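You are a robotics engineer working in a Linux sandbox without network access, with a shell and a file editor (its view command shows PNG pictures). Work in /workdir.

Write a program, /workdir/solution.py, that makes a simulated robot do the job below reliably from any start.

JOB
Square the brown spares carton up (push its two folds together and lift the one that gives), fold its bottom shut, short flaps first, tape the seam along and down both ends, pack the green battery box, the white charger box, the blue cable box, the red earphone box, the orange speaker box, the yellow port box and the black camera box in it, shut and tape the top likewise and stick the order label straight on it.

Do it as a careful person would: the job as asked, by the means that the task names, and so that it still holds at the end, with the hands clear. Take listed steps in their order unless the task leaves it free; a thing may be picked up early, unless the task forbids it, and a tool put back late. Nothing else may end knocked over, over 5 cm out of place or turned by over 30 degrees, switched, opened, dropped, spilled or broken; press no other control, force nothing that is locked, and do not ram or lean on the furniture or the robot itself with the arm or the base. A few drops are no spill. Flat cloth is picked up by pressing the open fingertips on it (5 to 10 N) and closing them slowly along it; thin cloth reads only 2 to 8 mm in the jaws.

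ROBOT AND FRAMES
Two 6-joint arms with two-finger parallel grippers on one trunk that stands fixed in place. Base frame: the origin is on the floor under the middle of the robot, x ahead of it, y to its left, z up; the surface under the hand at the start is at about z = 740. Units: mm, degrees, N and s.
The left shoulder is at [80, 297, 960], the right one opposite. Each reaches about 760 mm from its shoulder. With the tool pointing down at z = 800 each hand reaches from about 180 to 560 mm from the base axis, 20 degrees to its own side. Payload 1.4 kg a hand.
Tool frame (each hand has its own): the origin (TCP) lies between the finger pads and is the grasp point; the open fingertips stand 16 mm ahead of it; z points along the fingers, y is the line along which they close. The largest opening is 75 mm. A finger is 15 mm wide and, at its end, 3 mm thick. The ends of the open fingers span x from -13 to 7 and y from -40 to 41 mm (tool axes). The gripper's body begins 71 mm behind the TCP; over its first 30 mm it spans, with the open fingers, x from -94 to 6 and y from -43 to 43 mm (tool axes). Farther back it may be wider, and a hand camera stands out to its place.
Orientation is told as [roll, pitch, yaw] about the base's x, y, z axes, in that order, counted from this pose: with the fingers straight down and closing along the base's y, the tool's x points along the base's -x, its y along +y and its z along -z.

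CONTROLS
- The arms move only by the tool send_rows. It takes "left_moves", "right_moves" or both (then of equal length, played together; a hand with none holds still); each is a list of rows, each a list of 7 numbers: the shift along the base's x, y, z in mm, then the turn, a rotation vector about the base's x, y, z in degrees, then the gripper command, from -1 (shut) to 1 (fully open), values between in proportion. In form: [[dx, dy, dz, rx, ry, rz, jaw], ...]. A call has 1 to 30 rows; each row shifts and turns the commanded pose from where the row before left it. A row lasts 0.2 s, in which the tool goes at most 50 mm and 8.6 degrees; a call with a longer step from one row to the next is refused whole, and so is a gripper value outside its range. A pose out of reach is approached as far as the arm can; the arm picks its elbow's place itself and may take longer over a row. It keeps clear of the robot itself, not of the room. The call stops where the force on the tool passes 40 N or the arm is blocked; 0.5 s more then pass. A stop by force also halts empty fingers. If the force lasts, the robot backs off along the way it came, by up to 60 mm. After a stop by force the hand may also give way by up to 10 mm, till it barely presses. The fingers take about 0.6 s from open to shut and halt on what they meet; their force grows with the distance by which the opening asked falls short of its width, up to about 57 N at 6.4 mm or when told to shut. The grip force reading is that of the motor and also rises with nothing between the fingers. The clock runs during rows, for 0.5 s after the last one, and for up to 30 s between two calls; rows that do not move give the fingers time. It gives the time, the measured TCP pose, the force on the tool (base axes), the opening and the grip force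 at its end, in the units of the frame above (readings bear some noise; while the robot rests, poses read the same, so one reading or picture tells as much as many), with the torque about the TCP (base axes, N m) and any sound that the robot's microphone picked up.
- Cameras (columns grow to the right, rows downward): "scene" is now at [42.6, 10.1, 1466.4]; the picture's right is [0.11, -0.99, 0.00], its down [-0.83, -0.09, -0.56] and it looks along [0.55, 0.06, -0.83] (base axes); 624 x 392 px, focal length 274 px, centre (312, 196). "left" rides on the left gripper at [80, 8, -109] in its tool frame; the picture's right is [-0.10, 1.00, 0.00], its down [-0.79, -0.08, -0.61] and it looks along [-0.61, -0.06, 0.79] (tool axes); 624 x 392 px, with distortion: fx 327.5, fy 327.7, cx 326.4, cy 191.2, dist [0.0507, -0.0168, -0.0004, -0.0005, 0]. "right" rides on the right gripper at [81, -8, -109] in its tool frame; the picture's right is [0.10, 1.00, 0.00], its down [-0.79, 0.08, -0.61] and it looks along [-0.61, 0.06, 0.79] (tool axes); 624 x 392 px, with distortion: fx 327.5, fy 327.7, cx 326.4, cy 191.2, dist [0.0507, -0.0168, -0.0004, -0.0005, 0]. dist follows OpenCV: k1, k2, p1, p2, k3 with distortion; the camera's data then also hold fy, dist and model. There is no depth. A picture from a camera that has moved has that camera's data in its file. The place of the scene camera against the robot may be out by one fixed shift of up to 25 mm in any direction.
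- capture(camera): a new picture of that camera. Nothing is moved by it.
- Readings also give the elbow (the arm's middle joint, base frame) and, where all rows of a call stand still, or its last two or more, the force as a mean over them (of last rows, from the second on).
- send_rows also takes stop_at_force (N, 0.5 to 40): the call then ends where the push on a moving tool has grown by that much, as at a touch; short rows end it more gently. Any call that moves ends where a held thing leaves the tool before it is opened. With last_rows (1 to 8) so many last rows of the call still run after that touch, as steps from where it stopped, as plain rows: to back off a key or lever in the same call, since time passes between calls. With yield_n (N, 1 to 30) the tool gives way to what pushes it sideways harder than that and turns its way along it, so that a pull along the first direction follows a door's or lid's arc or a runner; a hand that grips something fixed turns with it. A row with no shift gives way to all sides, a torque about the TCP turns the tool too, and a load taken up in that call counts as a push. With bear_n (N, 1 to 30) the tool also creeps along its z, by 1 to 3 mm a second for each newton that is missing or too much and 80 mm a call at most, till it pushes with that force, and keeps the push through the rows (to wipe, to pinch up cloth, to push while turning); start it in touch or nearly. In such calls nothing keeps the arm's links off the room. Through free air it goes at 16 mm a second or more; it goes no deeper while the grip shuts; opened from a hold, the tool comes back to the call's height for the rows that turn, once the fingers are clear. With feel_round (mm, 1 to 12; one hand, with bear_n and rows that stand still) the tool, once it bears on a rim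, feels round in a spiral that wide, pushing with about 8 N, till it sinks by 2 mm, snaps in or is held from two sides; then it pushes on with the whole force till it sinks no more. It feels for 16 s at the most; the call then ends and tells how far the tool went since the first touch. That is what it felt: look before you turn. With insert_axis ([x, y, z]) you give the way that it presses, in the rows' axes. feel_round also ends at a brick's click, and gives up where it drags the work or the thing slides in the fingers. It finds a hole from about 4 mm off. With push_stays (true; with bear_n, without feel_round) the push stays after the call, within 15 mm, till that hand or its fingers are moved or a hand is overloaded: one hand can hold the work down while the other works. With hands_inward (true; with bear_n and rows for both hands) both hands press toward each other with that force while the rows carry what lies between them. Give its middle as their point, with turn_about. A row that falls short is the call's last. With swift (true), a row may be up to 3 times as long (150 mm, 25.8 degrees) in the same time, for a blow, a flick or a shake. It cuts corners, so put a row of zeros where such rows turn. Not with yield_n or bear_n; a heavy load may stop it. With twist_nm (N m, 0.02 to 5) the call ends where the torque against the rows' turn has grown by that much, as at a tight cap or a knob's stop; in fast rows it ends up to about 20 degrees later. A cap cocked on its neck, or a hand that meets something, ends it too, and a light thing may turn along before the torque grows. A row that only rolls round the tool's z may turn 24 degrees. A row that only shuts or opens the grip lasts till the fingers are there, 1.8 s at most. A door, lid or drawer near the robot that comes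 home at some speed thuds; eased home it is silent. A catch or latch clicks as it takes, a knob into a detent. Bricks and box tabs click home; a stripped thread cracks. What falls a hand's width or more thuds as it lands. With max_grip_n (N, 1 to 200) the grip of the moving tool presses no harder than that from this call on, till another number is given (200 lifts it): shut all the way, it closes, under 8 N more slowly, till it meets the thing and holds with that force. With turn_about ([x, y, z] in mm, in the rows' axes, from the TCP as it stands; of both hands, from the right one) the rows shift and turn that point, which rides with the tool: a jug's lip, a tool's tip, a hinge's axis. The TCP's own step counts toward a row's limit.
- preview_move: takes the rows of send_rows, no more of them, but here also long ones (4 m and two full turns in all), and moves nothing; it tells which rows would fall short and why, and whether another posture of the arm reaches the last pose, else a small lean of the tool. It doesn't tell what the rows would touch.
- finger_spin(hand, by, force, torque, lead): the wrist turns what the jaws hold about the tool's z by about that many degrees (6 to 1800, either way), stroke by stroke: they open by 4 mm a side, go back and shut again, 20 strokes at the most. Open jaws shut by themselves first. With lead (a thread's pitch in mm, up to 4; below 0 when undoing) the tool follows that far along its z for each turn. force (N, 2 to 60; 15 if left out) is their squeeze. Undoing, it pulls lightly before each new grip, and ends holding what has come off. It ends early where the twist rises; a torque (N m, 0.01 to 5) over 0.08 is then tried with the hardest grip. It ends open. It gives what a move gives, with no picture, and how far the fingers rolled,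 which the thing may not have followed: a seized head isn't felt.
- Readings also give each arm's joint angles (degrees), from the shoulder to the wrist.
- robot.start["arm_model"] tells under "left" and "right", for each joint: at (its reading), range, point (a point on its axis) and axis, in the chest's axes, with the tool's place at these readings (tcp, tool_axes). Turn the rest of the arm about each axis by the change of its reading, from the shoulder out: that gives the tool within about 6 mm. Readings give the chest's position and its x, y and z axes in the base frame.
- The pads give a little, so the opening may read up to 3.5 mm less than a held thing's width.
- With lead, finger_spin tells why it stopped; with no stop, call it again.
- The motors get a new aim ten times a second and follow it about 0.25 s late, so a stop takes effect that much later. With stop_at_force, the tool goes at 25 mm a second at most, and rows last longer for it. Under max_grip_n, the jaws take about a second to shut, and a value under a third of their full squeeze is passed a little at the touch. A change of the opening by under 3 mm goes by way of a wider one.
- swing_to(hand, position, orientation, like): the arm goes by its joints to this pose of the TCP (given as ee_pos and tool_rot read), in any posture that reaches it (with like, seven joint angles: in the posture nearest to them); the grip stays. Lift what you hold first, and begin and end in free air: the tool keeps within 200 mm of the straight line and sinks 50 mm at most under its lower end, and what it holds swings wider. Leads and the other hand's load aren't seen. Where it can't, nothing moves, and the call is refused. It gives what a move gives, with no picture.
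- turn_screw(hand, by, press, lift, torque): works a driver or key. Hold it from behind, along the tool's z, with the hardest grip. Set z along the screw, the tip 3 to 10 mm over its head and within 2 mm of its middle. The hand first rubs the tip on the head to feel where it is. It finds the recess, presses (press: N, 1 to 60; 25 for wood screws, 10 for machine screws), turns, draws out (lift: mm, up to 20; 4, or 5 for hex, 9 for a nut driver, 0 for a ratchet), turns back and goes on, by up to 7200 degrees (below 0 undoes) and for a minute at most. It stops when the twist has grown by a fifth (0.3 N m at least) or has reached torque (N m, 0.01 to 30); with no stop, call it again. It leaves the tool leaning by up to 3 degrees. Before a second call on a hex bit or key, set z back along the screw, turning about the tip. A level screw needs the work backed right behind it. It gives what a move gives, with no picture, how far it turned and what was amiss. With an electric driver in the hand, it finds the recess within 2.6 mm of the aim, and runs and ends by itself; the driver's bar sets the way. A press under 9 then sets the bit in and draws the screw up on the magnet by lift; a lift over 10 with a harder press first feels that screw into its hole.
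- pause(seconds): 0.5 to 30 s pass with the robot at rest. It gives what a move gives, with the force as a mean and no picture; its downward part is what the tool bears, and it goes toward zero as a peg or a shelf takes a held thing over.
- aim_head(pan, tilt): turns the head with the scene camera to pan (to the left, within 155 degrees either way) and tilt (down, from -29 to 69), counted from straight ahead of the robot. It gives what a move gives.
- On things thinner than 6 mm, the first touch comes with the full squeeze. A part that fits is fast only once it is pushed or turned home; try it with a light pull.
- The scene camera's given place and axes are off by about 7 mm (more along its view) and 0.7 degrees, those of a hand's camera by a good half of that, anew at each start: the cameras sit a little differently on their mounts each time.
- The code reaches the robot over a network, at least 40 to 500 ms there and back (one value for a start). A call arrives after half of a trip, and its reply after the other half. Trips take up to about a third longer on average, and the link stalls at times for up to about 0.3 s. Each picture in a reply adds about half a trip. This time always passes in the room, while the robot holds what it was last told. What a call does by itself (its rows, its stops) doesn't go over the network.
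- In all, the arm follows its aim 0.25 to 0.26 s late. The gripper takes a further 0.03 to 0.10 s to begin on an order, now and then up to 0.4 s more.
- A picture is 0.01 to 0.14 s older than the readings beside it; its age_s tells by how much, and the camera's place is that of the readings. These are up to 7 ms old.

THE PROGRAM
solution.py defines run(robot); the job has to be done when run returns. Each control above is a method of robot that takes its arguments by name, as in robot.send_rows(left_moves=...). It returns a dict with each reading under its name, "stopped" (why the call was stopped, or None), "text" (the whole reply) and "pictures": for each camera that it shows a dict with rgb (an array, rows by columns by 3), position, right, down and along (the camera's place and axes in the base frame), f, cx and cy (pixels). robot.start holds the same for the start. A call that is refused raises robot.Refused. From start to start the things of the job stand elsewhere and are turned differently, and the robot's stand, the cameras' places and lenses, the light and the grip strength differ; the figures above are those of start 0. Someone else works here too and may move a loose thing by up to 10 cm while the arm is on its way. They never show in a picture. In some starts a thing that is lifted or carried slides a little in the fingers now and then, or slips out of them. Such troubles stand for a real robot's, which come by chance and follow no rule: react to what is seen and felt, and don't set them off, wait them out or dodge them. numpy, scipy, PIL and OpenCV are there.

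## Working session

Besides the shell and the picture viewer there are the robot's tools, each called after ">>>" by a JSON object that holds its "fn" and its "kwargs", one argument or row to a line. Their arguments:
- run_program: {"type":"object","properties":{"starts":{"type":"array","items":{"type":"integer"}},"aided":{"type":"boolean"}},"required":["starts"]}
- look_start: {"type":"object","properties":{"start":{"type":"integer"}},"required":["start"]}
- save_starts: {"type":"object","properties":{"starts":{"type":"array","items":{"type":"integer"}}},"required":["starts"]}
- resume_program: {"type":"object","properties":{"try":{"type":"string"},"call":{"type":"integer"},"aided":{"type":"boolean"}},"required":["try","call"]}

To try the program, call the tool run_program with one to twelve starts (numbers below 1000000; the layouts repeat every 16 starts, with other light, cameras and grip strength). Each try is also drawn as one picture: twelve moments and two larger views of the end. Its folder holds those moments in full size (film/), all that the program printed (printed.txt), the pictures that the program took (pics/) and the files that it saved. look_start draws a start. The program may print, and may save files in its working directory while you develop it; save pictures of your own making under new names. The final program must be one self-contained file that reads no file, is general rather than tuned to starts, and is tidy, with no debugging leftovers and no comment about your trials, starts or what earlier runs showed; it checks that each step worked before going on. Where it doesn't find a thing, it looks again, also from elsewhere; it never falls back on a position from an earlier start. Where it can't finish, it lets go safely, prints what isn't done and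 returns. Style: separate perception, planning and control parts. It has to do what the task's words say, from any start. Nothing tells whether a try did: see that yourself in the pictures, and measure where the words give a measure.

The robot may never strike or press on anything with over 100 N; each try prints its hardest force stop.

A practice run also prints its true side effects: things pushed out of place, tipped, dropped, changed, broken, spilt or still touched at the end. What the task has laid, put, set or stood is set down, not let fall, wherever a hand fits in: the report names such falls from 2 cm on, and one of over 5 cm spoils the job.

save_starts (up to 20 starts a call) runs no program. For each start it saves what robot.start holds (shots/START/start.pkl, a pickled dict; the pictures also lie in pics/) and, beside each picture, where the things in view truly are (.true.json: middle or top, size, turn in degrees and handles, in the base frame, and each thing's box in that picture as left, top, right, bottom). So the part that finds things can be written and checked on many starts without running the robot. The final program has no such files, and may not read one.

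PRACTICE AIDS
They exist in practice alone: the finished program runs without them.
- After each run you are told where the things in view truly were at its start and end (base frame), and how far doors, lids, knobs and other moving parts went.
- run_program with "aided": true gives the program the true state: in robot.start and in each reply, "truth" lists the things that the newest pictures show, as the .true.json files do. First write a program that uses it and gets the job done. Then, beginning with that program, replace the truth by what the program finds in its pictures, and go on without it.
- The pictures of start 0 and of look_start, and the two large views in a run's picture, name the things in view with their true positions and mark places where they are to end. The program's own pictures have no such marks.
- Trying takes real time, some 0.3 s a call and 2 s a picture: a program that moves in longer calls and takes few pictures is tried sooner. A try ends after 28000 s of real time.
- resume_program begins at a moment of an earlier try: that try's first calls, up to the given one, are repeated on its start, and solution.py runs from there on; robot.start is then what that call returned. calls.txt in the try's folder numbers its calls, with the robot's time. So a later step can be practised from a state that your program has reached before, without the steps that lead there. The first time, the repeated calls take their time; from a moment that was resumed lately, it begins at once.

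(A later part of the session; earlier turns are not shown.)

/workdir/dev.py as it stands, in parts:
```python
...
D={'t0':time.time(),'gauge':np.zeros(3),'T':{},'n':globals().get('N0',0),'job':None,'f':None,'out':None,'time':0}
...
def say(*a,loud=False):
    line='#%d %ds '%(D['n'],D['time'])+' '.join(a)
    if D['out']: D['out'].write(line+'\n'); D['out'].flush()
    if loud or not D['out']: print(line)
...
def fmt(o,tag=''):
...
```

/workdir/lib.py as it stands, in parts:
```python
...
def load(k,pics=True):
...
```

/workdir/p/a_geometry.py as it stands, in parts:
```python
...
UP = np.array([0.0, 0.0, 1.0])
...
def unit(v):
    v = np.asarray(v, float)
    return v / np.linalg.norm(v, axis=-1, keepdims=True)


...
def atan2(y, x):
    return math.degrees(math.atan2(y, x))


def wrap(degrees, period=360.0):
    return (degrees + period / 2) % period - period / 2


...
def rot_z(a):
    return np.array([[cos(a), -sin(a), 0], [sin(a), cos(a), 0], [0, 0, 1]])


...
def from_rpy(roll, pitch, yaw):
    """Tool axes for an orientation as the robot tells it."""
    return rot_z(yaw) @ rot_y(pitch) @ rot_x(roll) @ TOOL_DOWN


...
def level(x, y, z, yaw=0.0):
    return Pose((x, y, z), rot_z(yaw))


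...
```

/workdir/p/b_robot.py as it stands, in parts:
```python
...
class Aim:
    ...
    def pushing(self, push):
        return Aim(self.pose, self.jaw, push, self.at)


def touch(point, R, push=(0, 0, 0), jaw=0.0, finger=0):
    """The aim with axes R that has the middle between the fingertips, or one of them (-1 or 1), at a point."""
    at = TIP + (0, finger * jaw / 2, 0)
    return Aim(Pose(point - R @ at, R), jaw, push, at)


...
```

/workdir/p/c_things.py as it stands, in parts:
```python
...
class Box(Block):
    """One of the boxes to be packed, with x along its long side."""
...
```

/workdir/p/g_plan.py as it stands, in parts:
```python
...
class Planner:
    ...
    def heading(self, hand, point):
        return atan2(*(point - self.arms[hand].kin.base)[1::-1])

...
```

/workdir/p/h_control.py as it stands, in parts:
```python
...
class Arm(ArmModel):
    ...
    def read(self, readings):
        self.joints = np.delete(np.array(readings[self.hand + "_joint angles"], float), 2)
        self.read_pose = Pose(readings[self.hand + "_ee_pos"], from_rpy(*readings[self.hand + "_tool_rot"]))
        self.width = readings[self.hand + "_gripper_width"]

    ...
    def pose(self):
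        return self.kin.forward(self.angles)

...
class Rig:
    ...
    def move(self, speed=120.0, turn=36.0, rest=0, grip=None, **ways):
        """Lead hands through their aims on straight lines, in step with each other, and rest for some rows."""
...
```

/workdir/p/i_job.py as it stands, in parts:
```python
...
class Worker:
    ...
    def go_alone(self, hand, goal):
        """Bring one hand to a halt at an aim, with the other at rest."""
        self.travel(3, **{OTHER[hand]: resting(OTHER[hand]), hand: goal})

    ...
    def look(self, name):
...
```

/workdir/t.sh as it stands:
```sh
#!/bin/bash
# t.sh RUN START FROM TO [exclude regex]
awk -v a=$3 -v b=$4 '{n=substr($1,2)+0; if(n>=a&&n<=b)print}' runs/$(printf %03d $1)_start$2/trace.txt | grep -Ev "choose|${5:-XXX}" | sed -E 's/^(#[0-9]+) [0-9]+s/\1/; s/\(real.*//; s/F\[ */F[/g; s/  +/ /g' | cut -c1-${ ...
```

```bash
cd /workdir && cat p/b_robot.py; sed -n 105,200p p/c_things.py
```

```text
# ======================================================================================================
# Models of the robot
# ======================================================================================================

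TIP = vec(-3, 0, 16)
EYE = vec(80, 0, -109)
FINGER_BALLS = 56
OPEN = 75.0
GUARD = np.array([(x, y, -80, 22) for x in (-88, 0) for y in (-43, 43)], float)  # kept clear of its body by the robot itself
LASH = vec(0.14, 0.02, 0.02, 0.05, 0.2, 0.1)


def finger_corners(jaw, side):
    inner = side * jaw / 2
    outer, root = inner + side * 3, inner + side * 25
    return np.array([(5, inner, 16), (5, outer, 16), (-11, inner, 16), (-11, outer, 16), (7, root, -50),
                     (-30, root, -50), (7, root, -70), (-50, root, -70), (-90, inner, -70), (7, inner, -70)], float)


@lru_cache(maxsize=None)
def hand_balls(jaw):
    """Balls that outline a hand with its camera, in its tool frame.  The first FINGER_BALLS outline the fingers."""
    fingers = []
    body = [((-44, 0, -110, 29), (-44, 0, -166, 31), 3), ((20, 0, -95, 8), (80, 0, -118, 20), 4),
            ((-84, -18, -100, 13), (-84, 18, -100, 13), 3)]
    for side in (-1, 1):
        c = np.c_[finger_corners(jaw, side), np.zeros(10)]
        fingers += [(c[1], c[4], 8), (c[3], c[5], 8), (c[2], c[8], 12)]
        body += [((-91, side * 34, -80, 10), (1, side * 34, -80, 10), 7), (c[6], c[7], 5)]
    return np.vstack([np.linspace(*row) for row in fingers + body])


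def slack(q, lead):
    """How far the links lag behind their motors, by play and by weight; lead tells which way each joint last moved."""
    pitch = q[1] + q[2] + q[3] - 180
    return LASH * lead + vec(0, 0, 0, 0.5 * sin(pitch), 0.2 * cos(pitch) * sin(q[4] - 90), 0)


class Errors:
    """How an arm and its camera truly lie against what the readings tell.

    The values are the joints' offsets (6), a shift of the whole arm (3) and the camera's slip on its mount (6).
    """

    SPREAD = vec(0.7, 0.4, 0.4, 2.5, 2.5, 2.5, 6, 6, 1, 4, 4, 5, 0.3, 0.3, 0.3)

    def __init__(self, values=np.zeros(15)):
        self.offset, self.shift = values[:6], values[6:9]
        self.slip = Pose(values[9:12], from_rotvec(values[12:]))


class Kinematics:
    """The six joints of one arm, with their angles as the motors count them."""

    LOW = vec(-148, -88, 2, -88, 2, -118)
    HIGH = vec(173, 118, 175, 88, 178, 118)
    UPPER, FORE, FORE_BEND, WRIST = 264.0, math.hypot(245, 60), atan2(60, 245), 74.0
    TCP = vec(44.0, 0.0, 166.3)
    ALONG_LINKS = np.vstack([np.linspace((1, 0, 0, 0), (0, 1, 0, 0), 7), np.linspace((0, 0, 1, 0), (0, 0, 0, 1), 3)])

    def __init__(self, hand, errors=Errors()):
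        self.side, self.offset = SIDE[hand], errors.offset
        self.base = vec(60.0, 300.0 * self.side, 960.0) + errors.shift

    def chain(self, q):
        """A point on each joint's axis, these axes, and the tool pose."""
        q = q + self.offset
        turn = rot_z(-self.side * q[0])
        shoulder = self.base + turn[:, 0] * 20
        elbow = shoulder + turn @ rot_y(q[1])[:, 2] * self.UPPER
        wrist = elbow + turn @ rot_y(q[1] + q[2] - self.FORE_BEND)[:, 2] * self.FORE
        pitched = turn @ rot_y(q[1] + q[2] + q[3] - 180)
        knuckle = wrist - pitched[:, 2] * self.WRIST
        R = pitched @ rot_x(self.side * (q[4] - 90)) @ rot_z(self.side * q[5]) @ TOOL_DOWN
        points = [self.base, shoulder, elbow, wrist, knuckle, knuckle]
        axes = [-self.side * UP, *[turn[:, 1]] * 3, self.side * pitched[:, 0], -self.side * R[:, 2]]
        return np.array(points), np.array(axes), Pose(knuckle + R @ self.TCP, R)

    def forward(self, q):
        return self.chain(q)[2]

    def inverse(self, pose):
        """The joint angles for a tool pose.  For one that is a little too far, the arm is stretched; beyond that, None."""
        knuckle = pose.p - pose.R @ self.TCP - self.base
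        heading = atan2(knuckle[1], knuckle[0])
        M = rot_z(-heading) @ pose.R @ TOOL_DOWN
        pitch = atan2(M[0, 2], M[2, 2])
        swing = atan2(-M[1, 2], math.hypot(M[0, 2], M[2, 2]))
        out = math.hypot(knuckle[0], knuckle[1]) - 20 + self.WRIST * sin(pitch)
        up = knuckle[2] + self.WRIST * cos(pitch)
        bend = (out ** 2 + up ** 2 - self.UPPER ** 2 - self.FORE ** 2) / (2 * self.UPPER * self.FORE)
        if not -1 < bend < 1.09:
            return None
        bend = math.degrees(math.acos(min(bend, cos(6))))
        shoulder = atan2(out, up) - atan2(self.FORE * sin(bend), self.UPPER + self.FORE * cos(bend))
        elbow = bend + self.FORE_BEND
        return vec(-self.side * heading, shoulder, elbow, wrap(pitch + 180 - shoulder - elbow),
                   90 + self.side * swing, self.side * atan2(M[1, 0], M[1, 1])) - self.offset

    def margin(self, q):
        """How many degrees the joints have left, or how many mm the arm's reach."""
        if q is None:
            return -90.0
        return min((q - self.LOW).min(), (self.HIGH - q).min(), (self.UPPER + self.FORE) * (1 - cos((q[2] - self.FORE_BEND) / 2)) - 1)

    def balls(self, q, jaw):
        """Balls that outline the hand, the forearm and the wrist."""
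        points, axes, tool = self.chain(q)
        elbow, wrist, knuckle = points[2:5]
        ends = np.array([(*elbow, 40), (*wrist, 40), (*wrist, 30), (*(knuckle + 60 * self.side * axes[4]), 30)])
        return np.vstack([carried(tool, hand_balls(round(jaw))), self.ALONG_LINKS @ ends])

    def parts(self, q, jaw):
        """Convex bodies that take in all of the arm that may hide something from a camera."""
        points, axes, tool = self.chain(q)
        shoulder, elbow, wrist, knuckle = points[1:5]
        links = ((shoulder, elbow, 45), (elbow, wrist, 45), (wrist, knuckle + 60 * self.side * axes[4], 32))
        hand = (((-100, 12), (-46, 46), (-112, -70)), ((-76, -12), (-32, 32), (-198, -90)), ((0, 98), (-24, 24), (-135, -90)))
        return ([tool(finger_corners(jaw + 4, side) * (1.1, 1, 1) - (0, 2 * side, 0)) for side in (-1, 1)]
                + [span(tool, *ranges).corners for ranges in hand] + [np.vstack([a + CUBE * r, b + CUBE * r]) for a, b, r in links])


class Load:
    """What a hand holds, in its tool frame."""

    def __init__(self, weight=0.0, centre=TIP, blocks=()):
        self.weight, self.centre, self.blocks = weight, centre, blocks
        self.balls = np.vstack([np.zeros((0, 4))] + [block.balls for block in blocks])


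class Aim:
    """Where a hand is to be, how far open, and with what force it is to push at which point of its tool frame."""

    def __init__(self, pose, jaw=0.0, push=(0, 0, 0), at=TIP):
        self.pose, self.jaw, self.push, self.at = pose, jaw, np.array(push, float), at

    def toward(self, other, share):
        blend = [a + share * (b - a) for a, b in ((self.jaw, other.jaw), (self.push, other.push), (self.at, other.at))]
        return Aim(self.pose.toward(other.pose, share), *blend)

    def shifted(self, by):
        return Aim(self.pose.shifted(by), self.jaw, at=self.at)

    def opened(self, jaw):
        return Aim(self.pose, jaw, self.push, self.at)

    def pushing(self, push):
        return Aim(self.pose, self.jaw, push, self.at)


def touch(point, R, push=(0, 0, 0), jaw=0.0, finger=0):
    """The aim with axes R that has the middle between the fingertips, or one of them (-1 or 1), at a point."""
    at = TIP + (0, finger * jaw / 2, 0)
    return Aim(Pose(point - R @ at, R), jaw, push, at)


class ArmModel:
    """An arm as it truly is, with its soft joints and what it holds."""

    STIFFNESS = vec(80, 80, 80, 10, 10, 10)
    FLEX = vec(0, 0, 0, 1, 1, 1)

    def __init__(self, hand):
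        self.hand, self.errors, self.kin, self.load = hand, Errors(), Kinematics(hand), Load()

    def levers(self, q, at):
        """The torque (N m) on each joint for a newton along each axis at a point of the tool."""
        points, axes, tool = self.kin.chain(q)
        return np.cross(axes, tool(at) - points) / 1000

    def burden(self, q):
        return self.levers(q, self.load.centre) @ UP * self.load.weight

    def give(self, q, aim):
        """By how many degrees the joints give way to an aim's push and the load."""
        if not self.load.weight and not aim.push.any():
            return np.zeros(6)
        torque = self.levers(q, aim.at) @ aim.push + self.burden(q)
        return np.degrees(torque / self.STIFFNESS) + self.FLEX * torque

    def balls(self, q, jaw):
        return np.vstack([self.kin.balls(q, jaw), carried(self.kin.forward(q), self.load.balls)])


        return Box(self.name, pose, self.size)

    @property
    def top(self):
        return self.pose.p + UP * self.size[2] / 2


class Gun:
    """The tape gun.  Lying on its side, its x runs from the handle to the roller and its z is up."""

    LYING, HANDLE, WEIGHT = 29.0, 24.0, 4.1
    ROLLER, MASS_CENTRE = vec(140, -57, 0), vec(15, -10, -4)

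    @staticmethod
    def blocks(pose):
        """The handle, the roll and the head."""
        return [span(pose, (-155, -27), (-30, -6), (-14, 14)), span(pose, (-21, 87), (-49, 59), (-29, 27)),
                span(pose, (70, 165), (-72, -20), (-29, 29))]

    @classmethod
    def parts(cls, pose):
        """The coloured parts: the handle and the roll."""
        roll = [(33 + 54 * cos(a), 5 + 54 * sin(a), z) for a in range(0, 360, 15) for z in (-24, 24)]
        return [cls.blocks(pose)[0].corners, pose(roll)]


class Label:
    """The order label, with x along it, from the end that stands out of its feeder."""

    SIZE, FEEDER_HIGH = vec(114, 76, 0.4), 75.0

    @classmethod
    def parts(cls, pose):
        return [Block(pose, cls.SIZE).corners]

    @classmethod
    def feeder(cls, pose):
        return span(pose, (-35, 90), (-62, 62), (-cls.FEEDER_HIGH, -1))


class World:
    """What is known of the work place.  The table's frame is on its top, the board's under the middle of its foot.

    The boxes that are packed are placed in the frame of the carton's lid.
    """

    TABLE_SIZE = vec(650, 1000, 24)
    PLATE = span(Pose(), (-100, 166), (-400, 400), (775, 876))

    def __init__(self):
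        self.table = self.board = self.gun = self.feeder = self.carton = None
        self.boxes, self.packed = {}, {}

    @classmethod
    def top(cls, table):
        return Block(table.shifted(-UP * cls.TABLE_SIZE[2] / 2), cls.TABLE_SIZE)

    @classmethod
    def tiles(cls, table):
        """The room in which boxes may lie on the table, in small parts."""
        xs, ys = (np.linspace(-size / 2, size / 2, 7) for size in cls.TABLE_SIZE[:2])
        return [span(table, x, y, (0, 35)).corners for x in zip(xs, xs[1:]) for y in zip(ys, ys[1:])]

    def on_table(self, points):
        """How far points keep from the table's edge."""
        return (self.TABLE_SIZE[:2] / 2 - np.abs(self.table.inv()(points)[..., :2])).min()

    @staticmethod
    def leaflet(board, high=300):
        return span(board @ Pose(R=rot_y(36)), (0, 4), (-210, 210), (0, high))

    def room(self):
        """All that stands fast, but for the table: the robot's plate, post and shoulders, the walls and the cupboard."""
        blocks = [self.PLATE, span(Pose(), (-100, -28), (-37, 37), (860, 1500))]
        blocks += [span(Pose(Kinematics(hand).base), (-50, 48), (-50, 50), (-85, 55)) for hand in HANDS]
        if self.table is not None:
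            blocks += [span(self.table, (-900, 900), (-900, -505), (-700, 1500)), span(self.table, (-150, 900), (520, 1500), (-700, 70)),
                       span(self.table, (-150, 900), (720, 1500), (0, 220)), self.leaflet(self.board)]
        return blocks

    def obstacles(self, *but):
        """Everything that a hand has to keep clear of, but for the things named."""
        groups = {name: [box] for name, box in self.boxes.items()}
        groups["table"] = [span(Pose(), (0, 1200), (-900, 900), (0, TABLE))] if self.table is None else [self.top(self.table)]
        groups["gun"] = [] if self.gun is None else Gun.blocks(self.gun)
        groups["feeder"] = [] if self.feeder is None else [Label.feeder(self.feeder)]
        groups["carton"] = [] if self.carton is None else self.carton.panels()
        return self.room() + [block for name, blocks in groups.items() if name not in but for block in blocks]
```

```bash
cd /workdir && W=200 ./t.sh 51 34 28 75; echo; W=200 ./t.sh 51 34 196 232
```

```text
#29 calibration (6 6) 0.94 gauge[-1,6,0] table[624,-32,740] [ 0.2 -0.2 0.2 -0. 4. -2.8][-2,-5,0] [-0.5 -0.3 0.6 -0.8 -0.9 -0.3][0,5,1]
#29 == 1 find the things 
#32 gun 1 0.83 0.90 [502,-297,769]/5(e3,5,0/1)
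#33 label 0.68 0.65 [735,-320,815]/-40(e-2,0,0/0)
#34 boxes (0.71 gre674,-6(e-2,-1,0/1)) (0.77 whi407,334(e1,-2,0/1)) (0.85 blu654,342(e-3,-3,0/0)) (0.83 red369,408(e0,-3,0/-1)) (0.57 ora519,288(e-8,-9,0/73)) (0.85 yel373,-235(e-1,1,0/-2)) (0.63 bla5
#34 work [439,20,740] -29 31
#34 parking [480,-282,769] 80 4
#34 == 2 clear the place of work 
#34 shifting yel373,-235(e-1,1,0/-2)
#36 box (-0.06 yel404,-230(e-41,9,0/15))
#38 boxes (0.80 yel446,-239(e1,0,0/-3))
#40 box (0.91 yel446,-239(e1,0,0/1))
#42 took R(miss[0,-1,0] F[-0.1 0.1 0.1] w41.6) 42
#46 put R(miss[0,0,1] F[0.1 -0. -0.8] w41.6)
#50 box (0.91 yel369,-457(e0,-2,0/0))
#50 == 3 square the carton up 
#50 squaring (-25) (-20 24) [0,0,0] 27
#52 carton 1 0.82 1.01 [434,21,747] h-98 Z[1,0,0] a2 f[0,0,0,0] TRUE e[0,0,0] r[0,0,0] a2 
#54 down L(miss[-2,5,4] F[1.4 -1.7 -4.5] w0.0) R(miss[-3,1,0] F[0.4 0. -0.8] w48.3)
#55 squeezed L(miss[-2,9,3] F[0.8 -8.4 -4.9] w0.0) R(miss[5,7,5] F[0.5 4.6 0.7] w48.4)
#56 squeezed L(miss[-2,9,2] F[1.1 -8. -3.8] w0.0) R(miss[0,-14,2] F[2.2 9. -6.4] w48.8)
#58 squeezed L(miss[-2,8,2] F[1.1 -8. -4.4] w0.0) R(miss[2,-14,3] F[2.1 8.9 -6.4] w48.8)
#59 !! stopped in row 22 (left hand): the arm was blocked (hand on something outside); the commanded pose is now the measured one
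#59 failed stopped in row 22 (left hand): the arm was blocked (hand on something outside); the commanded pose is now the measured one
#68 carton 3 0.89 0.79 [434,31,759] h-97 Z[1,0,0] a10 f[0,0,0,0] TRUE e[-1,0,-2] r[0,0,0] a11 
#69 gun 1 0.83 0.91 [502,-297,769]/6(e3,5,0/1)
#69 squaring (-25) (-20 24) [0,0,0] 22
#71 carton 1 0.82 1.03 [434,31,760] h-97 Z[1,0,0] a11 f[0,0,0,0] TRUE e[0,0,0] r[0,0,0] a11 
#73 down L(miss[-4,5,3] F[1.7 -2. -5.3] w0.0) R(miss[-1,0,0] F[-0.1 -0.3 1. ] w47.6)
#74 squeezed L(miss[-3,8,3] F[1.3 -8.6 -5.7] w0.0) R(miss[7,9,5] F[-0.6 3.6 2.1] w47.8)
#75 squeezed L(miss[-4,8,2] F[1.1 -7.8 -3.5] w0.0) R(miss[22,11,17] F[-0.6 4.7 -4.3] w47.8)

#197 carton 1 0.80 0.96 [438,19,828] h-90 Z[-1,0,0] a87 f[90,90,90,90] TRUE e[0,1,0] r[0,0,0] a87 bb90 fb90
#198 pinched L(miss[2,1,0] F[1.3 -8.2 -0.2] w0.0) R(miss[2,2,-3] F[-5. 4.3 4. ] w0.0)
#199 carried L(miss[0,-2,7] F[0.1 -6.9 -0.5] w0.0) R(miss[-2,-1,5] F[0.1 7.7 -1. ] w0.0)
#204 carton 3 0.84 0.80 [398,-20,792] h-91 Z[0,0,1] a88 f[-1,1,2,2] TRUE e[1,0,0] r[0,0,0] a87 
#204 == 10 pack the green box 
#204 shifting gre674,-6(e-2,-1,0/1)
#204 slide (left gre561,92(e-115,98,0/1))
#206 box (0.93 gre681,-1(e5,4,0/1))
#208 slid L(miss[-10,4,-19] F[-2.2 1.7 -1.6] w0.0)
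#211 box (0.64 gre675,3(e5,5,0/1))
#211 shifting gre675,3(e5,5,0/1)
#211 slide (left gre560,100(e-110,102,0/1))
#213 box (0.88 gre674,2(e4,4,0/0))
#215 slid L(miss[-11,5,-19] F[-1.1 1. -1.7] w0.0)
#218 box (0.75 gre669,5(e4,4,0/1))
#218 shifting gre669,5(e4,4,0/1)
#218 slide (left gre555,102(e-110,101,0/1))
#220 box (0.88 gre669,4(e4,3,0/0))
#222 slid L(miss[-11,4,-18] F[-1.4 1.1 -1.9] w0.0)
#225 box (0.71 gre668,6(e4,4,0/1))
#225 shifting gre668,6(e4,4,0/1)
#225 slide (left gre553,103(e-111,101,0/1))
#227 box (0.88 gre667,5(e4,3,0/0))
#229 slid L(miss[-11,4,-18] F[-1.2 1. -1.8] w0.0)
#232 box (0.74 gre662,9(e4,4,0/1))
#232 failed the green box cannot be taken as it lies
```

```bash
cd /workdir && grep -h "squeezed" runs/051_*/trace.txt | awk 'NR%1==0' | sed -E 's/ F\[[^]]*\]//g; s/ w[0-9.]+//g' | cut -c1-70 | paste - - - - - | sed -E 's/squeezed //g; s/miss//g; s/ [0-9]+s//g' | head -20; grep -E "slid|slide " -A1 runs/0[45]*/trace.txt | grep -v "051_start34" | grep -v choose | cut -c6-150 | head -50
```

```text
#55 L([-2,9,3]) R([5,7,5])	#56 L([-2,9,2]) R([0,-14,2])	#58 L([-2,8,2]) R([2,-14,3])	#74 L([-3,8,3]) R([7,9,5])	#75 L([-4,8,2]) R([22,11,17])
#76 L([-3,7,3]) R([14,9,12])	#77 L([-11,6,-14]) R([14,10,14])	#78 L([-6,-4,-2]) R([-1,7,1])	#91 L([-3,2,-1]) R([0,-1,-1])	#92 L([-2,0,-1]) R([0,-8,6])
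#93 L([-1,1,0]) R([1,-3,9])	#94 L([-5,9,-13]) R([-2,3,9])	#95 L([-5,1,-6]) R([-5,11,1])	#63 L([-2,6,2]) R([1,7,1])	#64 L([0,9,1]) R([-28,-36,-17])
#66 L([3,11,2]) R([-26,-33,-15])	#82 L([-1,6,2]) R([4,7,2])	#83 L([1,10,1]) R([-27,-36,-16])	#85 L([0,3,2]) R([9,14,10])	#86 L([0,3,2]) R([7,13,6])
#87 L([0,7,-7]) R([9,13,9])	#88 L([1,-2,4]) R([2,6,1])	#39 L([-3,8,1]) R([6,11,5])	#40 L([-3,8,0]) R([11,-5,10])	#41 L([-4,8,0]) R([13,4,18])
#42 L([-1,11,-6]) R([16,4,24])	#43 L([-2,2,-3]) R([14,19,21])	#59 L([-1,8,3]) R([-4,10,-1])	#60 L([-2,7,2]) R([0,0,4])	#61 L([-2,6,2]) R([0,3,7])
#62 L([-2,16,-14]) R([1,4,9])	#63 L([-4,-6,1]) R([-1,10,1])	#51 L([-3,8,1]) R([2,10,3])	#52 L([-3,8,1]) R([9,12,15])	#53 L([-4,7,1]) R([7,12,13])
#54 L([-5,6,-9]) R([9,14,21])	#55 L([-5,-2,-3]) R([3,14,10])	#59 L([-9,7,0]) R([-6,9,0])	#60 L([-9,7,-1]) R([-6,6,0])	#61 L([-9,6,-1]) R([-6,8,2])
#62 L([-9,8,-13]) R([-5,9,8])	#63 L([-6,-1,-4]) R([-6,13,5])			
047_start25/trace.txt:#73 151s slid L(miss[-3,-8,-2] F[-0.2  3.2 -2.8] w0.2)
047_start25/trace.txt-#78 158s carton 3 0.90 0.53 [509,-125,747] h-87 Z[1,0,0] a2 f[0,0,0,0] TRUE e[-2,1,0] r[0,0,1] a2 

047_start27/trace.txt:#61 136s slid L(miss[-4,-1,-4] F[ 0.1  2.3 -2.3] w0.0)
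047_start27/trace.txt-#66 142s carton 3 0.89 0.83 [430,12,747] h-90 Z[1,0,0] a2 f[0,0,0,0] TRUE e[-1,-1,0] r[0,0,1] a2 

047_start28/trace.txt:#37 79s slid L(miss[-4,2,-5] F[-0.1  2.2 -1.7] w0.0)
047_start28/trace.txt-#42 85s carton 3 0.92 0.70 [411,-64,747] h-86 Z[1,0,0] a2 f[0,0,0,0] TRUE e[-2,1,0] r[0,0,1] a2 

047_start29/trace.txt:#95 182s slid L(miss[-1,-4,-1] F[-0.8  2.9 -2.4] w0.1)
047_start29/trace.txt-#100 189s carton 3 0.91 0.69 [448,-177,747] h-80 Z[1,0,0] a2 f[0,0,0,0] TRUE e[-2,2,0] r[0,0,1] a2 

047_start29/trace.txt:#119 226s slid L(miss[-1,1,-3] F[-0.5  2.2 -2.7] w0.1)
047_start29/trace.txt-#124 232s carton 3 0.92 0.65 [446,-147,747] h-80 Z[1,0,0] a2 f[0,0,0,0] TRUE e[-1,2,0] r[0,0,0] a2 

047_start33/trace.txt:#62 123s slid L(miss[-2,1,-4] F[-0.6  2.1 -2.6] w0.0)
047_start33/trace.txt-#67 129s carton 3 0.91 0.69 [488,-86,747] h-77 Z[1,0,0] a2 f[0,0,0,0] TRUE e[-2,0,0] r[0,0,0] a2 
047_start33/trace.txt:#70 139s slid L(miss[0,-2,-4] F[-0.6  2.3 -2.4] w0.0)
047_start33/trace.txt-#75 145s carton 3 0.91 0.70 [485,-73,747] h-78 Z[1,0,0] a2 f[0,0,0,0] TRUE e[-2,0,0] r[0,0,0] a2 

















051_start35/trace.txt:#63 143s slide (left gre601,119(e-70,16,0/-2))
051_start35/trace.txt-#65 146s box (0.85 gre672,104(e1,1,0/0))
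051_start35/trace.txt:#67 153s slid L(miss[-2,3,-3] F[-2.   0.3 -4.2] w0.1)
051_start35/trace.txt-#70 156s box (0.73 gre604,124(e2,1,0/0))

051_start35/trace.txt:#70 156s slide None
051_start35/trace.txt-#70 156s == 3 square the carton up (real 118 cpu 3)
051_start35/trace.txt:#73 167s slid L(miss[-2,1,-5] F[-0.7  2.2 -2.1] w0.1)
051_start35/trace.txt-#78 174s carton 3 0.90 0.67 [457,-141,747] h-75 Z[1,0,0] a2 f[0,0,0,0] TRUE e[-1,0,0] r[0,0,0] a2 
051_start35/trace.txt:#81 186s slid L(miss[-1,1,-5] F[-0.8  2.1 -2.2] w0.1)
051_start35/trace.txt-#86 193s carton 3 0.89 0.68 [452,-125,747] h-75 Z[1,0,0] a2 f[0,0,0,0] TRUE e[-1,-1,0] r[0,0,0] a2 

051_start35/trace.txt:#223 560s slide None
051_start35/trace.txt-#223 560s failed the green box cannot be taken as it lies
```

```bash
cd /workdir && W=180 ./t.sh 51 35 33 80 'squeez|down'; W=180 ./t.sh 51 35 218 226; W=300 ./t.sh 51 37 29 35
```

```text
#33 label 0.55 0.34 [686,-485,815]/-52(e-2,-1,0/0)
#35 label 0.25 0.00 [839,-630,815]/-25(e151,-146,0/28)
#37 label 0.61 0.64 [683,-482,815]/-53(e-5,3,0/0)
#39 boxes (0.86 gre668,97(e-3,-6,0/-2)) (0.79 whi430,127(e0,-3,0/-1)) (0.88 blu428,247(e0,-6,0/0)) (0.89 red505,229(e-1,-6,0/1)) (0.63 ora563,115(e-2,-5,0/-2)) (0.80 yel312,-420(e-
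#39 work [420,-20,740] -27 31
#39 parking [440,-381,769] 80 10
#39 == 2 clear the place of work 
#39 shifting whi430,127(e0,-3,0/-1)
#41 box (0.88 whi429,133(e-1,2,0/-1))
#43 took L(miss[-2,3,1] F[-0.1 -0.3 -0.3] w45.5) 46
#47 put L(miss[2,-3,5] F[0.2 0.3 -1.4] w45.5)
#51 box (0.84 whi579,249(e2,3,0/0))
#51 shifting ora563,115(e-2,-5,0/-2)
#53 box (0.90 ora565,122(e0,1,0/0))
#55 took L(miss[0,3,-2] F[-1. -0. 1.6] w55.2) 56
#59 put L(miss[-1,-3,5] F[0.2 0.4 -1.2] w55.2)
#63 box (0.87 ora522,145(e2,2,0/0))
#63 shifting gre668,97(e-3,-6,0/-2)
#63 slide (left gre601,119(e-70,16,0/-2))
#65 box (0.85 gre672,104(e1,1,0/0))
#67 slid L(miss[-2,3,-3] F[-2. 0.3 -4.2] w0.1)
#70 box (0.73 gre604,124(e2,1,0/0))
#70 shifting gre604,124(e2,1,0/0)
#70 slide None
#70 == 3 square the carton up 
#73 slid L(miss[-2,1,-5] F[-0.7 2.2 -2.1] w0.1)
#78 carton 3 0.90 0.67 [457,-141,747] h-75 Z[1,0,0] a2 f[0,0,0,0] TRUE e[-1,0,0] r[0,0,0] a2 
#218 carried L(miss[1,1,4] F[0.4 -7.8 -0.7] w0.1) R(miss[-4,3,6] F[0.6 5.8 1. ] w0.0)
#223 carton 3 0.80 0.74 [365,-20,792] h-91 Z[0,0,1] a87 f[2,2,1,3] TRUE e[0,0,0] r[0,0,0] a87 
#223 == 10 pack the green box 
#223 shifting gre604,124(e2,1,0/0)
#223 slide None
#223 failed the green box cannot be taken as it lies
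#29 calibration (6 6) 0.95 gauge[-9,-3,0] table[516,-87,740] [-0.2 0. 0. 0.2 0.2 -2.7][-7,-6,0] [-1. -0.1 0.9 4.5 -0.2 -2.3][13,4,0]
#29 == 1 find the things 
#32 gun 1 0.85 0.91 [391,-354,769]/5(e1,7,0/1)
#33 label 0.71 0.79 [628,-344,815]/-45(e-5,3,0/0)
#34 boxes (0.86 gre391,226(e2,-3,0/0)) (0.85 whi288,259(e2,-1,0/-2)) (0.82 blu568,66(e-1,-2,0/0)) (0.89 red250,347(e1,-2,0/-1)) (0.58 ora489,284(e-7,-8,0/72)) (0.71 yel288,-344(e0,2,0/0)) (0.63 bla482,205(e-1,-3,0/-2))
#34 work [420,-20,740] -27 31
#34 parking [380,-324,769] 68 -52
#34 failed there is no room to lay the gun ready
```

```bash
cd /workdir && cat dev.py | cut -c1-260; cat mk.py; cat xs.py
```

```text
# ---------------------------------------------------------------- dev only
import pickle, traceback, signal, time, os
np.set_printoptions(precision=1,suppress=True,linewidth=200)
class Watchdog(BaseException): pass
class Enough(BaseException): pass
D={'t0':time.time(),'gauge':np.zeros(3),'T':{},'n':globals().get('N0',0),'job':None,'f':None,'out':None,'time':0}
def _dog():
    def bite(*a): raise Watchdog('cpu')
    try: signal.signal(signal.SIGPROF,bite); signal.setitimer(signal.ITIMER_PROF,90,5)
    except ValueError: pass
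    if time.time()-D['t0']>LIMIT: raise Watchdog('real time')
def freeze(o):
    if isinstance(o,dict): return {k:freeze(v) for k,v in o.items() if k not in('robot','planner')}
    if isinstance(o,(list,tuple)): return type(o)(freeze(v) for v in o)
    if type(o).__name__ in globals() and hasattr(o,'__dict__'): return {'__c':type(o).__name__,'__d':freeze(o.__dict__)}
    return o
def thaw(o):
    if isinstance(o,dict):
        if '__c' in o: x=object.__new__(globals()[o['__c']]); x.__dict__.update(thaw(o['__d'])); return x
        return {k:thaw(v) for k,v in o.items()}
    if isinstance(o,(list,tuple)): return type(o)(thaw(v) for v in o)
    return o
def revive(state,robot):
    job=thaw(state); job.rig.robot=robot; job.arms=job.rig.arms; job.planner=Planner(job.world,job.arms); return job
def _put(name,kw,r):
    if D['f']: pickle.dump((D['n'],name,kw,r),D['f']); D['f'].flush()
KNOWN=('time_s','left_','right_','chest','head pan','left joints','right joints','stops so far')
class Logged:
    def __init__(s,robot): s._r=robot; s.start=robot.start; s.Refused=robot.Refused; s._log('start',{},robot.start)
    def _log(s,name,kw,r):
        d=dict(r); d['pictures']={c:dict(p,rgb=cv2.imencode('.png',p['rgb'])[1]) for c,p in r.get('pictures',{}).items()}; _put(name,kw,d)
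        D['time']=r.get('time_s',D['time'])
        if name not in('capture','start'):
            D['T']={}; extra=[l for l in r['text'].split('\n') if not l.startswith(KNOWN)]
            if extra: say('!!',' | '.join(extra)[:260],loud=any('heard: rip' not in e and 'heard: snap' not in e for e in extra))
        else:
            for t in r.get('truth') or []: D['T'][t['name'].replace('brown spares ','')]=t
    def __getattr__(s,name):
        fn=getattr(s._r,name)
        def call(**kw):
            D['n']+=1; _dog(); r=fn(**kw); s._log(name,kw,r); return r
        return call
def say(*a,loud=False):
    line='#%d %ds '%(D['n'],D['time'])+' '.join(a)
    if D['out']: D['out'].write(line+'\n'); D['out'].flush()
    if loud or not D['out']: print(line)
def true_carton(T):
    P=[];N=[]
    for n,t in T.items():
        w=n.split()
        if w[0]!='carton' or n in('carton inside','carton leaflet'): continue
        if len(w)==1: N.append(('front',0)); P.append(t['centre'])
        elif w[2]=='wall': N.append((w[1],0)); P.append(t['centre'])
        else: N.append((w[1],(1 if w[2]=='top' else -1)*(50.5 if w[1] in('front','back') else 47))); P.append(t['pivot'])
    if len(P)<3: return None
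    a=np.mean([180-T[n]['now'] if 'back' in n else T[n]['now'] for n in ('carton back wall','carton left wall','carton right wall') if n in T] or [90])
    e=vec(-cos(a),sin(a),0); m=vec(sin(a),cos(a),0)
    W={'front':-85*e-[0,1.75,0],'back':85*e+[0,1.75,0],'left':[120,0,0]+1.75*m,'right':[-120,0,0]-1.75*m}
    M=np.array([W[w]+[0,0,z] for w,z in N]); P=np.array(P,float)
    R=Rotation.align_vectors(P-P.mean(0),M-M.mean(0))[0].as_matrix()
    c=Carton(Pose(P.mean(0)-R@M.mean(0),R),a)
    c.named=' '.join(''.join(w[0] for w in n.split()[1:3])+'%.0f'%t['now'] for n,t in sorted(T.items(),key=lambda e:e[0].split()[::-1]) if n.endswith('flap') and abs(t['now'])>2.5)
    return c
def _err(P,name,per,dy):
    t=[t for n,t in D['T'].items() if n.startswith(name[0]) and n.endswith(name[1])]
    return '(e%d,%d,%d/%d)'%(*np.round(P.p-D['gauge']-t[0]['centre']),round(wrap(P.yaw-t[0]['yaw']-dy,per)))+('TILT%d'%t[0]['tilt'] if t[0].get('tilt',0)>4 else '') if t else '(?)'
def fmt(o,tag=''):
    if isinstance(o,str):
        if o in HANDS and tag not in('choose','route','slide') and D['job']: a=D['job'].arms[o]; return '%s(miss%s F%s w%.1f)'%(o[0].upper(),fmt(a.miss),a.push(),a.width)
        return o
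    if isinstance(o,Box): return o.name[:3]+'%d,%d'%tuple(o.pose.p[:2])+_err(o.pose,(o.name,' box'),180,90)
    if isinstance(o,Carton):
        t=true_carton(D['T']); s='%s h%d Z%s a%d f%s'%(fmt(o.pose.p),o.lid.yaw,fmt(o.pose.R[:,2]),o.corner,fmt(o.flaps[o.upper]))
        return s+(' TRUE e%s r%s a%d %s'%(fmt(o.pose.p-D['gauge']-t.pose.p),fmt(to_rotvec(o.pose.R@t.pose.R.T)),t.corner,t.named) if t else '')
    if isinstance(o,Pose): return '%s/%d'%(fmt(o.p),o.yaw)+(_err(o,('red','gun'),360,0) if tag=='gun' else _err(o,('order','label'),180,90) if tag=='label' else '')
    if isinstance(o,Calibration):
        g,tb,_,E=o.unpack(o.x); t=true_carton(D['T'])
        if t: D['gauge']=(Carton.lying(g,2.2).pose.p-t.pose.p)*[1,1,0]
        return 'gauge%s table%s '%(fmt(D['gauge']),fmt(tb.p))+' '.join('%s%s'%(E[h].offset,fmt(E[h].shift)) for h in HANDS)
    if isinstance(o,np.ndarray): return '['+','.join('%d'%round(v) for v in o.ravel())+']'
    if isinstance(o,(list,tuple)): return '('+' '.join(fmt(v,tag) for v in o)+')'
    if isinstance(o,(float,np.floating)): return '%.2f'%o if abs(o)<2 else '%.0f'%o
    return str(o)
def trace(tag,*a):
    if tag=='step':
        job,i,name=a; D['job']=job
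        if i<FIRST or i in SKIP: return True
        _put('state',{'step':i,'job':freeze(job),'gauge':D['gauge']},{})
        if i>LAST: raise Enough()
        say('== %d'%i,name,'(real %d cpu %d)'%(time.time()-D['t0'],time.process_time())); return False
    if tag=='stroke':
        lid=a[0]; A=D['job'].arms
        say(tag,a[1],*['%s%s F%s'%(h[0],fmt(lid.inv()(A[h].pose(A[h].aim.at))),lid.R.T@A[h].push()) for h in HANDS[::-1]]); tag=a[1]
    else: say(tag,*[fmt(o,tag) for o in a],loud=tag in('failed',))
    if tag in SNAP and D['job']:
        for c in SNAP[tag]: D['job'].look(c)
        t=true_carton(D['T'])
        if t: say('   snap %s h%d Z%s a%d %s'%(fmt(t.pose.p+D['gauge']),t.lid.yaw,fmt(t.pose.R[:,2]*57),t.corner,t.named))
_look=Worker.look
def look(self,name):
    c=_look(self,name); _put('camera',{'name':name,'pose':freeze(c.pose),'tint':c.tint,'free':cv2.imencode('.png',np.uint8(c.free))[1]},{}); return c
Worker.look=look
def run(robot):
    D['f']=open('log.pkl','wb'); D['out']=open('trace.txt','w'); D['t0']=time.time(); _dog(); robot=Logged(robot)
    if 'STATE' in globals(): S=pickle.loads(STATE); job=revive(S['job'],robot); D['gauge']=S['gauge']
    else: job=Job(robot)
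    try: job.run()
    except Enough:
        if 'after' in globals(): after(job)
    except BaseException: say(traceback.format_exc()[-900:],loud=True)
    say('end real %d cpu %d'%(time.time()-D['t0'],time.process_time()),loud=True)
# mk.py final | mk.py [last=N] [from=RUN:STEP] [snap=tag:cam+cam,...] [extra=file] [skip=a,b]
import sys,glob,re,pickle,os
from lib import load
A=dict(a.split('=',1) if '=' in a else (a,1) for a in sys.argv[1:])
s=''.join(open(f).read() for f in sorted(glob.glob('/workdir/p/[a-z]_*.py')))
if 'final' in A:
    s=''.join(l for l in s.splitlines(True) if not re.search(r'(?<![\w.])trace\(',l))
else:
    first=0
    if 'from' in A:
        run,first=A['from'].split(':'); first=int(first)
        n,kw=[(n,kw) for n,fn,kw,r in load(run,False) if fn=='state' and kw['step']==first][0]
        s+='\nN0=%d\nSTATE=%r\n'%(n,pickle.dumps(kw)); print('resume at call',n)
    snap={k:v.split('+') for k,v in (e.split(':') for e in A['snap'].split(','))} if 'snap' in A else {}
    s+='\nFIRST=%d;LAST=%s;SNAP=%r;SKIP=(%s);LIMIT=%s\n'%(first,A.get('last',99),snap,A.get('skip','-1')+',',A.get('limit',3600))+open('/workdir/dev.py').read()
    if 'extra' in A: s+=open(A['extra']).read()
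compile(s,'solution.py','exec'); open('/workdir/solution.py','w').write(s); os.system('date')
Rig.ROWS=6
_take=Rig.take
def take(self,reply):
    _take(self,reply); self.robot.capture(camera='scene'); t=true_carton(D['T'])
    if t: say('   snap %s h%d Z%s a%d %s'%(fmt(t.pose.p+D['gauge']),t.lid.yaw,fmt(t.pose.R[:,2]*57),t.corner,t.named),*[fmt(t.pose.inv()(a.pose(TIP)-D['gauge'])) for a in self.arms.values()])
    return reply
Rig.take=take
```

```bash
cd /workdir && cat fake.py | cut -c1-240
```

```text
# dry run with a kinematic fake robot and perfect perception: fake.py layouts [grep pattern]
import sys,io,re,contextlib
exec(open('/workdir/plib.py').read())
FIRST=0;LAST=99;SNAP={};SKIP=();LIMIT=1e5
exec(open('/workdir/dev.py').read())
LAY=pickle.load(open('/workdir/layouts.pkl','rb'))
class Fake:
    Refused=RuntimeError
    def __init__(s,i): s.start=shot(i); s.t=0; s.job=None; s.grip={h:0 for h in HANDS}; s.w={h:75 for h in HANDS}; s.pics=0
    def reply(s):
        r=dict(stopped=None,text='',heard='rip'); D['n']+=1; D['time']=s.t
        for h,a in s.job.arms.items():
            q=a.wanted+slack(a.wanted,a.lead); P=a.nominal.forward(q)
            r.update({h+'_joint angles':np.insert(q,2,0),h+'_ee_pos':P.p,h+'_tool_rot':Rotation.from_matrix(P.R@TOOL_DOWN).as_euler('xyz',degrees=True),h+'_gripper_width':max(s.w[h],s.grip[h])})
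        return r
    def send_rows(s,**k):
        for h in HANDS:
            if h+'_moves' in k: n=len(k[h+'_moves']); s.w[h]=(k[h+'_moves'][-1][6]+1)*37.5
        s.t+=n*.2+.8; return s.reply()
    def pause(s,seconds): s.t+=seconds; return s.reply()
class Pic:
    def without(s,*a): return s
def find_carton(c,g,r): return g[0]
def find_box(c,b,r): return 1.0,b
def find_packed(c,l,b): return b
def find_gun(c,g,*a): return g
def find_label(c,l,*a): return l
def tape_share(*a): return 1.0
def find_board(c,t): return D['job'].world.board
_play=Rig.play
def play(self,tracks,**o):
    worst=(99,);lim=(99,)
    for k in range(0,len(list(tracks.values())[0]),2):
        B={}
        for h,a in self.arms.items():
            aim=tracks[h][k] if h in tracks else a.aim; q=a.kin.inverse(aim.pose)
            if q is None: return _play(self,tracks,**o)
            q=q+a.give(q,aim); B[h]=a.kin.balls(q,aim.jaw)
            if h in tracks: lim=min(lim,(a.kin.margin(q),h,fmt(q)),(Solids(World().room()).clearance(B[h]),h,'body'))
        worst=min(worst,(between(*B.values()),k))
    if worst[0]<12: say('WARN arms %.0f'%worst[0])
    if lim[0]<0: say('WARN limit %.0f %s %s'%lim)
    _play(self,tracks,**o)
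Rig.play=play
class Dry(Job):
    def look(s,name): s.rig.robot.pics+=1; return Pic()
    def calibrate(s):
        L=s.L; T=L['T']; W=s.world; c=T['carton']; s.rest()
        R=np.random.default_rng(s.seed); k=float(s.seed>=16); g=np.r_[R.normal(size=2)*7*k,0]
        n=lambda P,d,a:P.shifted(g).moved(*R.normal(size=3)*(d,d,a)*k)
        for a in s.arms.values(): a.correct(Errors(R.normal(size=15)*Errors.SPREAD*.85*k))
        W.carton=Carton.lying(n(level(*c['centre'][:2],740,c['yaw']+90),1,.3),2.2); W.table=n(level(*L['table']),3,.3); W.board=n(level(*L['board']),5,1)
        for h in HANDS:
            V=s.planner.calibration_views(h); trace('views',len(V))
            for v in V: s.go_alone(h,v)
        W.gun=n(level(*W.table.p+(-125,-270,29)-g,4),4,2); l=T['order label']; W.feeder=n(level(*l['centre'],l['yaw']+90),3,1)
        W.boxes={m.split()[0]:Box(m.split()[0],n(level(*t['centre'],t['yaw']+90),3,2)) for m,t in T.items() if m.split()[0] in Box.SIZES and m.endswith('box')}
    seek_gun=seek_label=lambda s:s.rest()
    def seek_boxes(s,n): list(s.look_round())
    def take(s,hand,way,width,*a): s.rig.robot.grip[hand]=width; Job.take(s,hand,way,width,*a)
    def put(s,hand,way): Job.put(s,hand,way); s.rig.robot.grip[hand]=1
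    def slide(s,h,m,a,b):
        Job.slide(s,h,m,a,b)
        if abs(a[2]-752)<.1: s.world.carton=s.world.carton.at(s.world.carton.pose.shifted(b-a))
    def attempt(s,step): step()
def dry(i):
    r=Fake(i%16); r.grip['left']=1; j=r.job=Dry(r); j.L=LAY[i%16]; j.seed=i; D['n']=0; t=time.process_time(); o=io.StringIO()
    with contextlib.redirect_stdout(o):
        try: j.run()
        except Exception: print('CRASH',traceback.format_exc().replace('\n','\nCRASH'))
    return o.getvalue()+'END %d: %ds %d calls %d pics cpu %d\n'%(i,r.t,D['n'],r.pics,time.process_time()-t)
if __name__=='__main__':
    from multiprocessing import Pool
    I=range(16) if sys.argv[1]=='all' else range(*map(int,sys.argv[1].split(':'))) if ':' in sys.argv[1] else [int(i) for i in sys.argv[1].split(',')]
    for i,o in zip(I,Pool(2).imap(dry,I)):
        open('/tmp/dry%d.txt'%i,'w').write(o); step=''
        out=[]
        for l in o.split('\n'):
            if '== ' in l: step=l.split('== ')[1].split()[0]; continue
            if re.search('CRASH|Stopped|'+(sys.argv[2] if len(sys.argv)>2 else 'CRASH'),l): out.append(step+':'+re.sub(r'^#\d+ \d+s ','',l.split('Not done')[0]).replace('(?)','')[:200])
        if out: print('%d(%d)'%(i,i%16),' | '.join(out))
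```

```bash
cd /workdir && cat > x2.py <<'EOF'
def after(job):
    def truth(name):
        job.look('scene'); job.look('left')
        t=[t for n,t in D['T'].items() if n.startswith(name) and n.endswith(' box')][0]
        return Box(name,level(*(np.array(t['centre'])+D['gauge']),t['yaw']+90))
    for name,tests in (('green',((45,90,0,2),(45,90,0,8),(45,-90,0,4),(45,45,0,4),(52,60,0,4),(52,45,10,4),(58,90,6,4),(45,20,0,4),(45,0,14,4))),('blue',((25,90,0,4),(35,90,0,4),(45,90,0,4),(25,0,0,4),(35,0,0,4)))):
        b=truth(name)
        for pitch,spin,jaw,f in tests:
            try:
                h=job.planner.heading('left',b.pose.p); R=from_rpy(0,-pitch,h)@rot_z(spin)
                def on(p,force=0,high=0): return touch(p+UP*(3+high),R,-UP*force,jaw)
                a=b.top+rot_z(h)@(-3,0,0); e=a+rot_z(h)@(-16,0,0)
                job.go_alone('left',on(a,0,45))
                job.rig.move(speed=40,left=[on(a,0,10),on(a,1),on(a,f),on(a,f)]); p0=job.arms['left'].point
                job.rig.move(speed=40,rest=1,left=on(e,f).pushing(f/2*unit(e-a)-f*UP)); p1=job.arms['left'].point; s=fmt('left')
                job.rig.move(speed=70,left=[on(e),on(e,0,45)],rest=2)
                c=truth(name); say('T',name,fmt((pitch,spin,jaw,f)),'first',fmt(p0-b.top),'tip',fmt(p1-p0),'box',fmt(c.top-b.top),s,loud=True); b=c
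            except Failed as t: say('T',fmt((pitch,spin,jaw,f)),str(t),loud=True)
EOF
python3 mk.py from=51_34:2 last=1 extra=x2.py limit=900; cat > a1.py <<'EOF'
exec(open('/workdir/plib.py').read())
import pickle
LAY=pickle.load(open('/workdir/layouts.pkl','rb'))
for i in range(16):
    o=[]
    for m,t in LAY[i]['T'].items():
        if m.split()[0] in Box.SIZES and m.endswith('box'):
            p=np.array(t['centre']); r=[(np.hypot(p[0]-60,p[1]-300*s),wrap(t['yaw']+90-atan2(p[1]-300*s,p[0]-60),180)) for s in (1,-1)]
            if min(r)[0]>600: o.append('%s L%d/%d R%d/%d'%(m[:3],*r[0],*r[1]))
    print(i,[int(v) for v in LAY[i]['table']],o)
EOF
python3 a1.py
```

```text
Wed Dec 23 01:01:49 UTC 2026
resume at call 34
0 [625, -85, 740] ['whi L610/13 R832/-32', 'blu L607/58 R895/16', 'bla L639/81 R726/29']
1 [625, -135, 740] ['whi L642/2 R723/-48', 'ora L620/-17 R865/-61']
2 [625, -35, 740] ['gre L690/-50 R681/77']
3 [575, -185, 740] ['gre L635/85 R728/34']
4 [525, -135, 740] []
5 [525, -85, 740] []
6 [525, -35, 740] []
7 [675, -185, 740] ['blu L774/-5 R690/-53', 'ora L627/69 R789/20', 'bla L732/82 R760/34']
8 [525, -35, 740] []
9 [625, -185, 740] []
10 [575, -35, 740] ['blu L602/71 R717/18']
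11 [525, -35, 740] []
12 [525, -135, 740] []
13 [625, -135, 740] []
14 [525, -85, 740] []
15 [625, -85, 740] []
```

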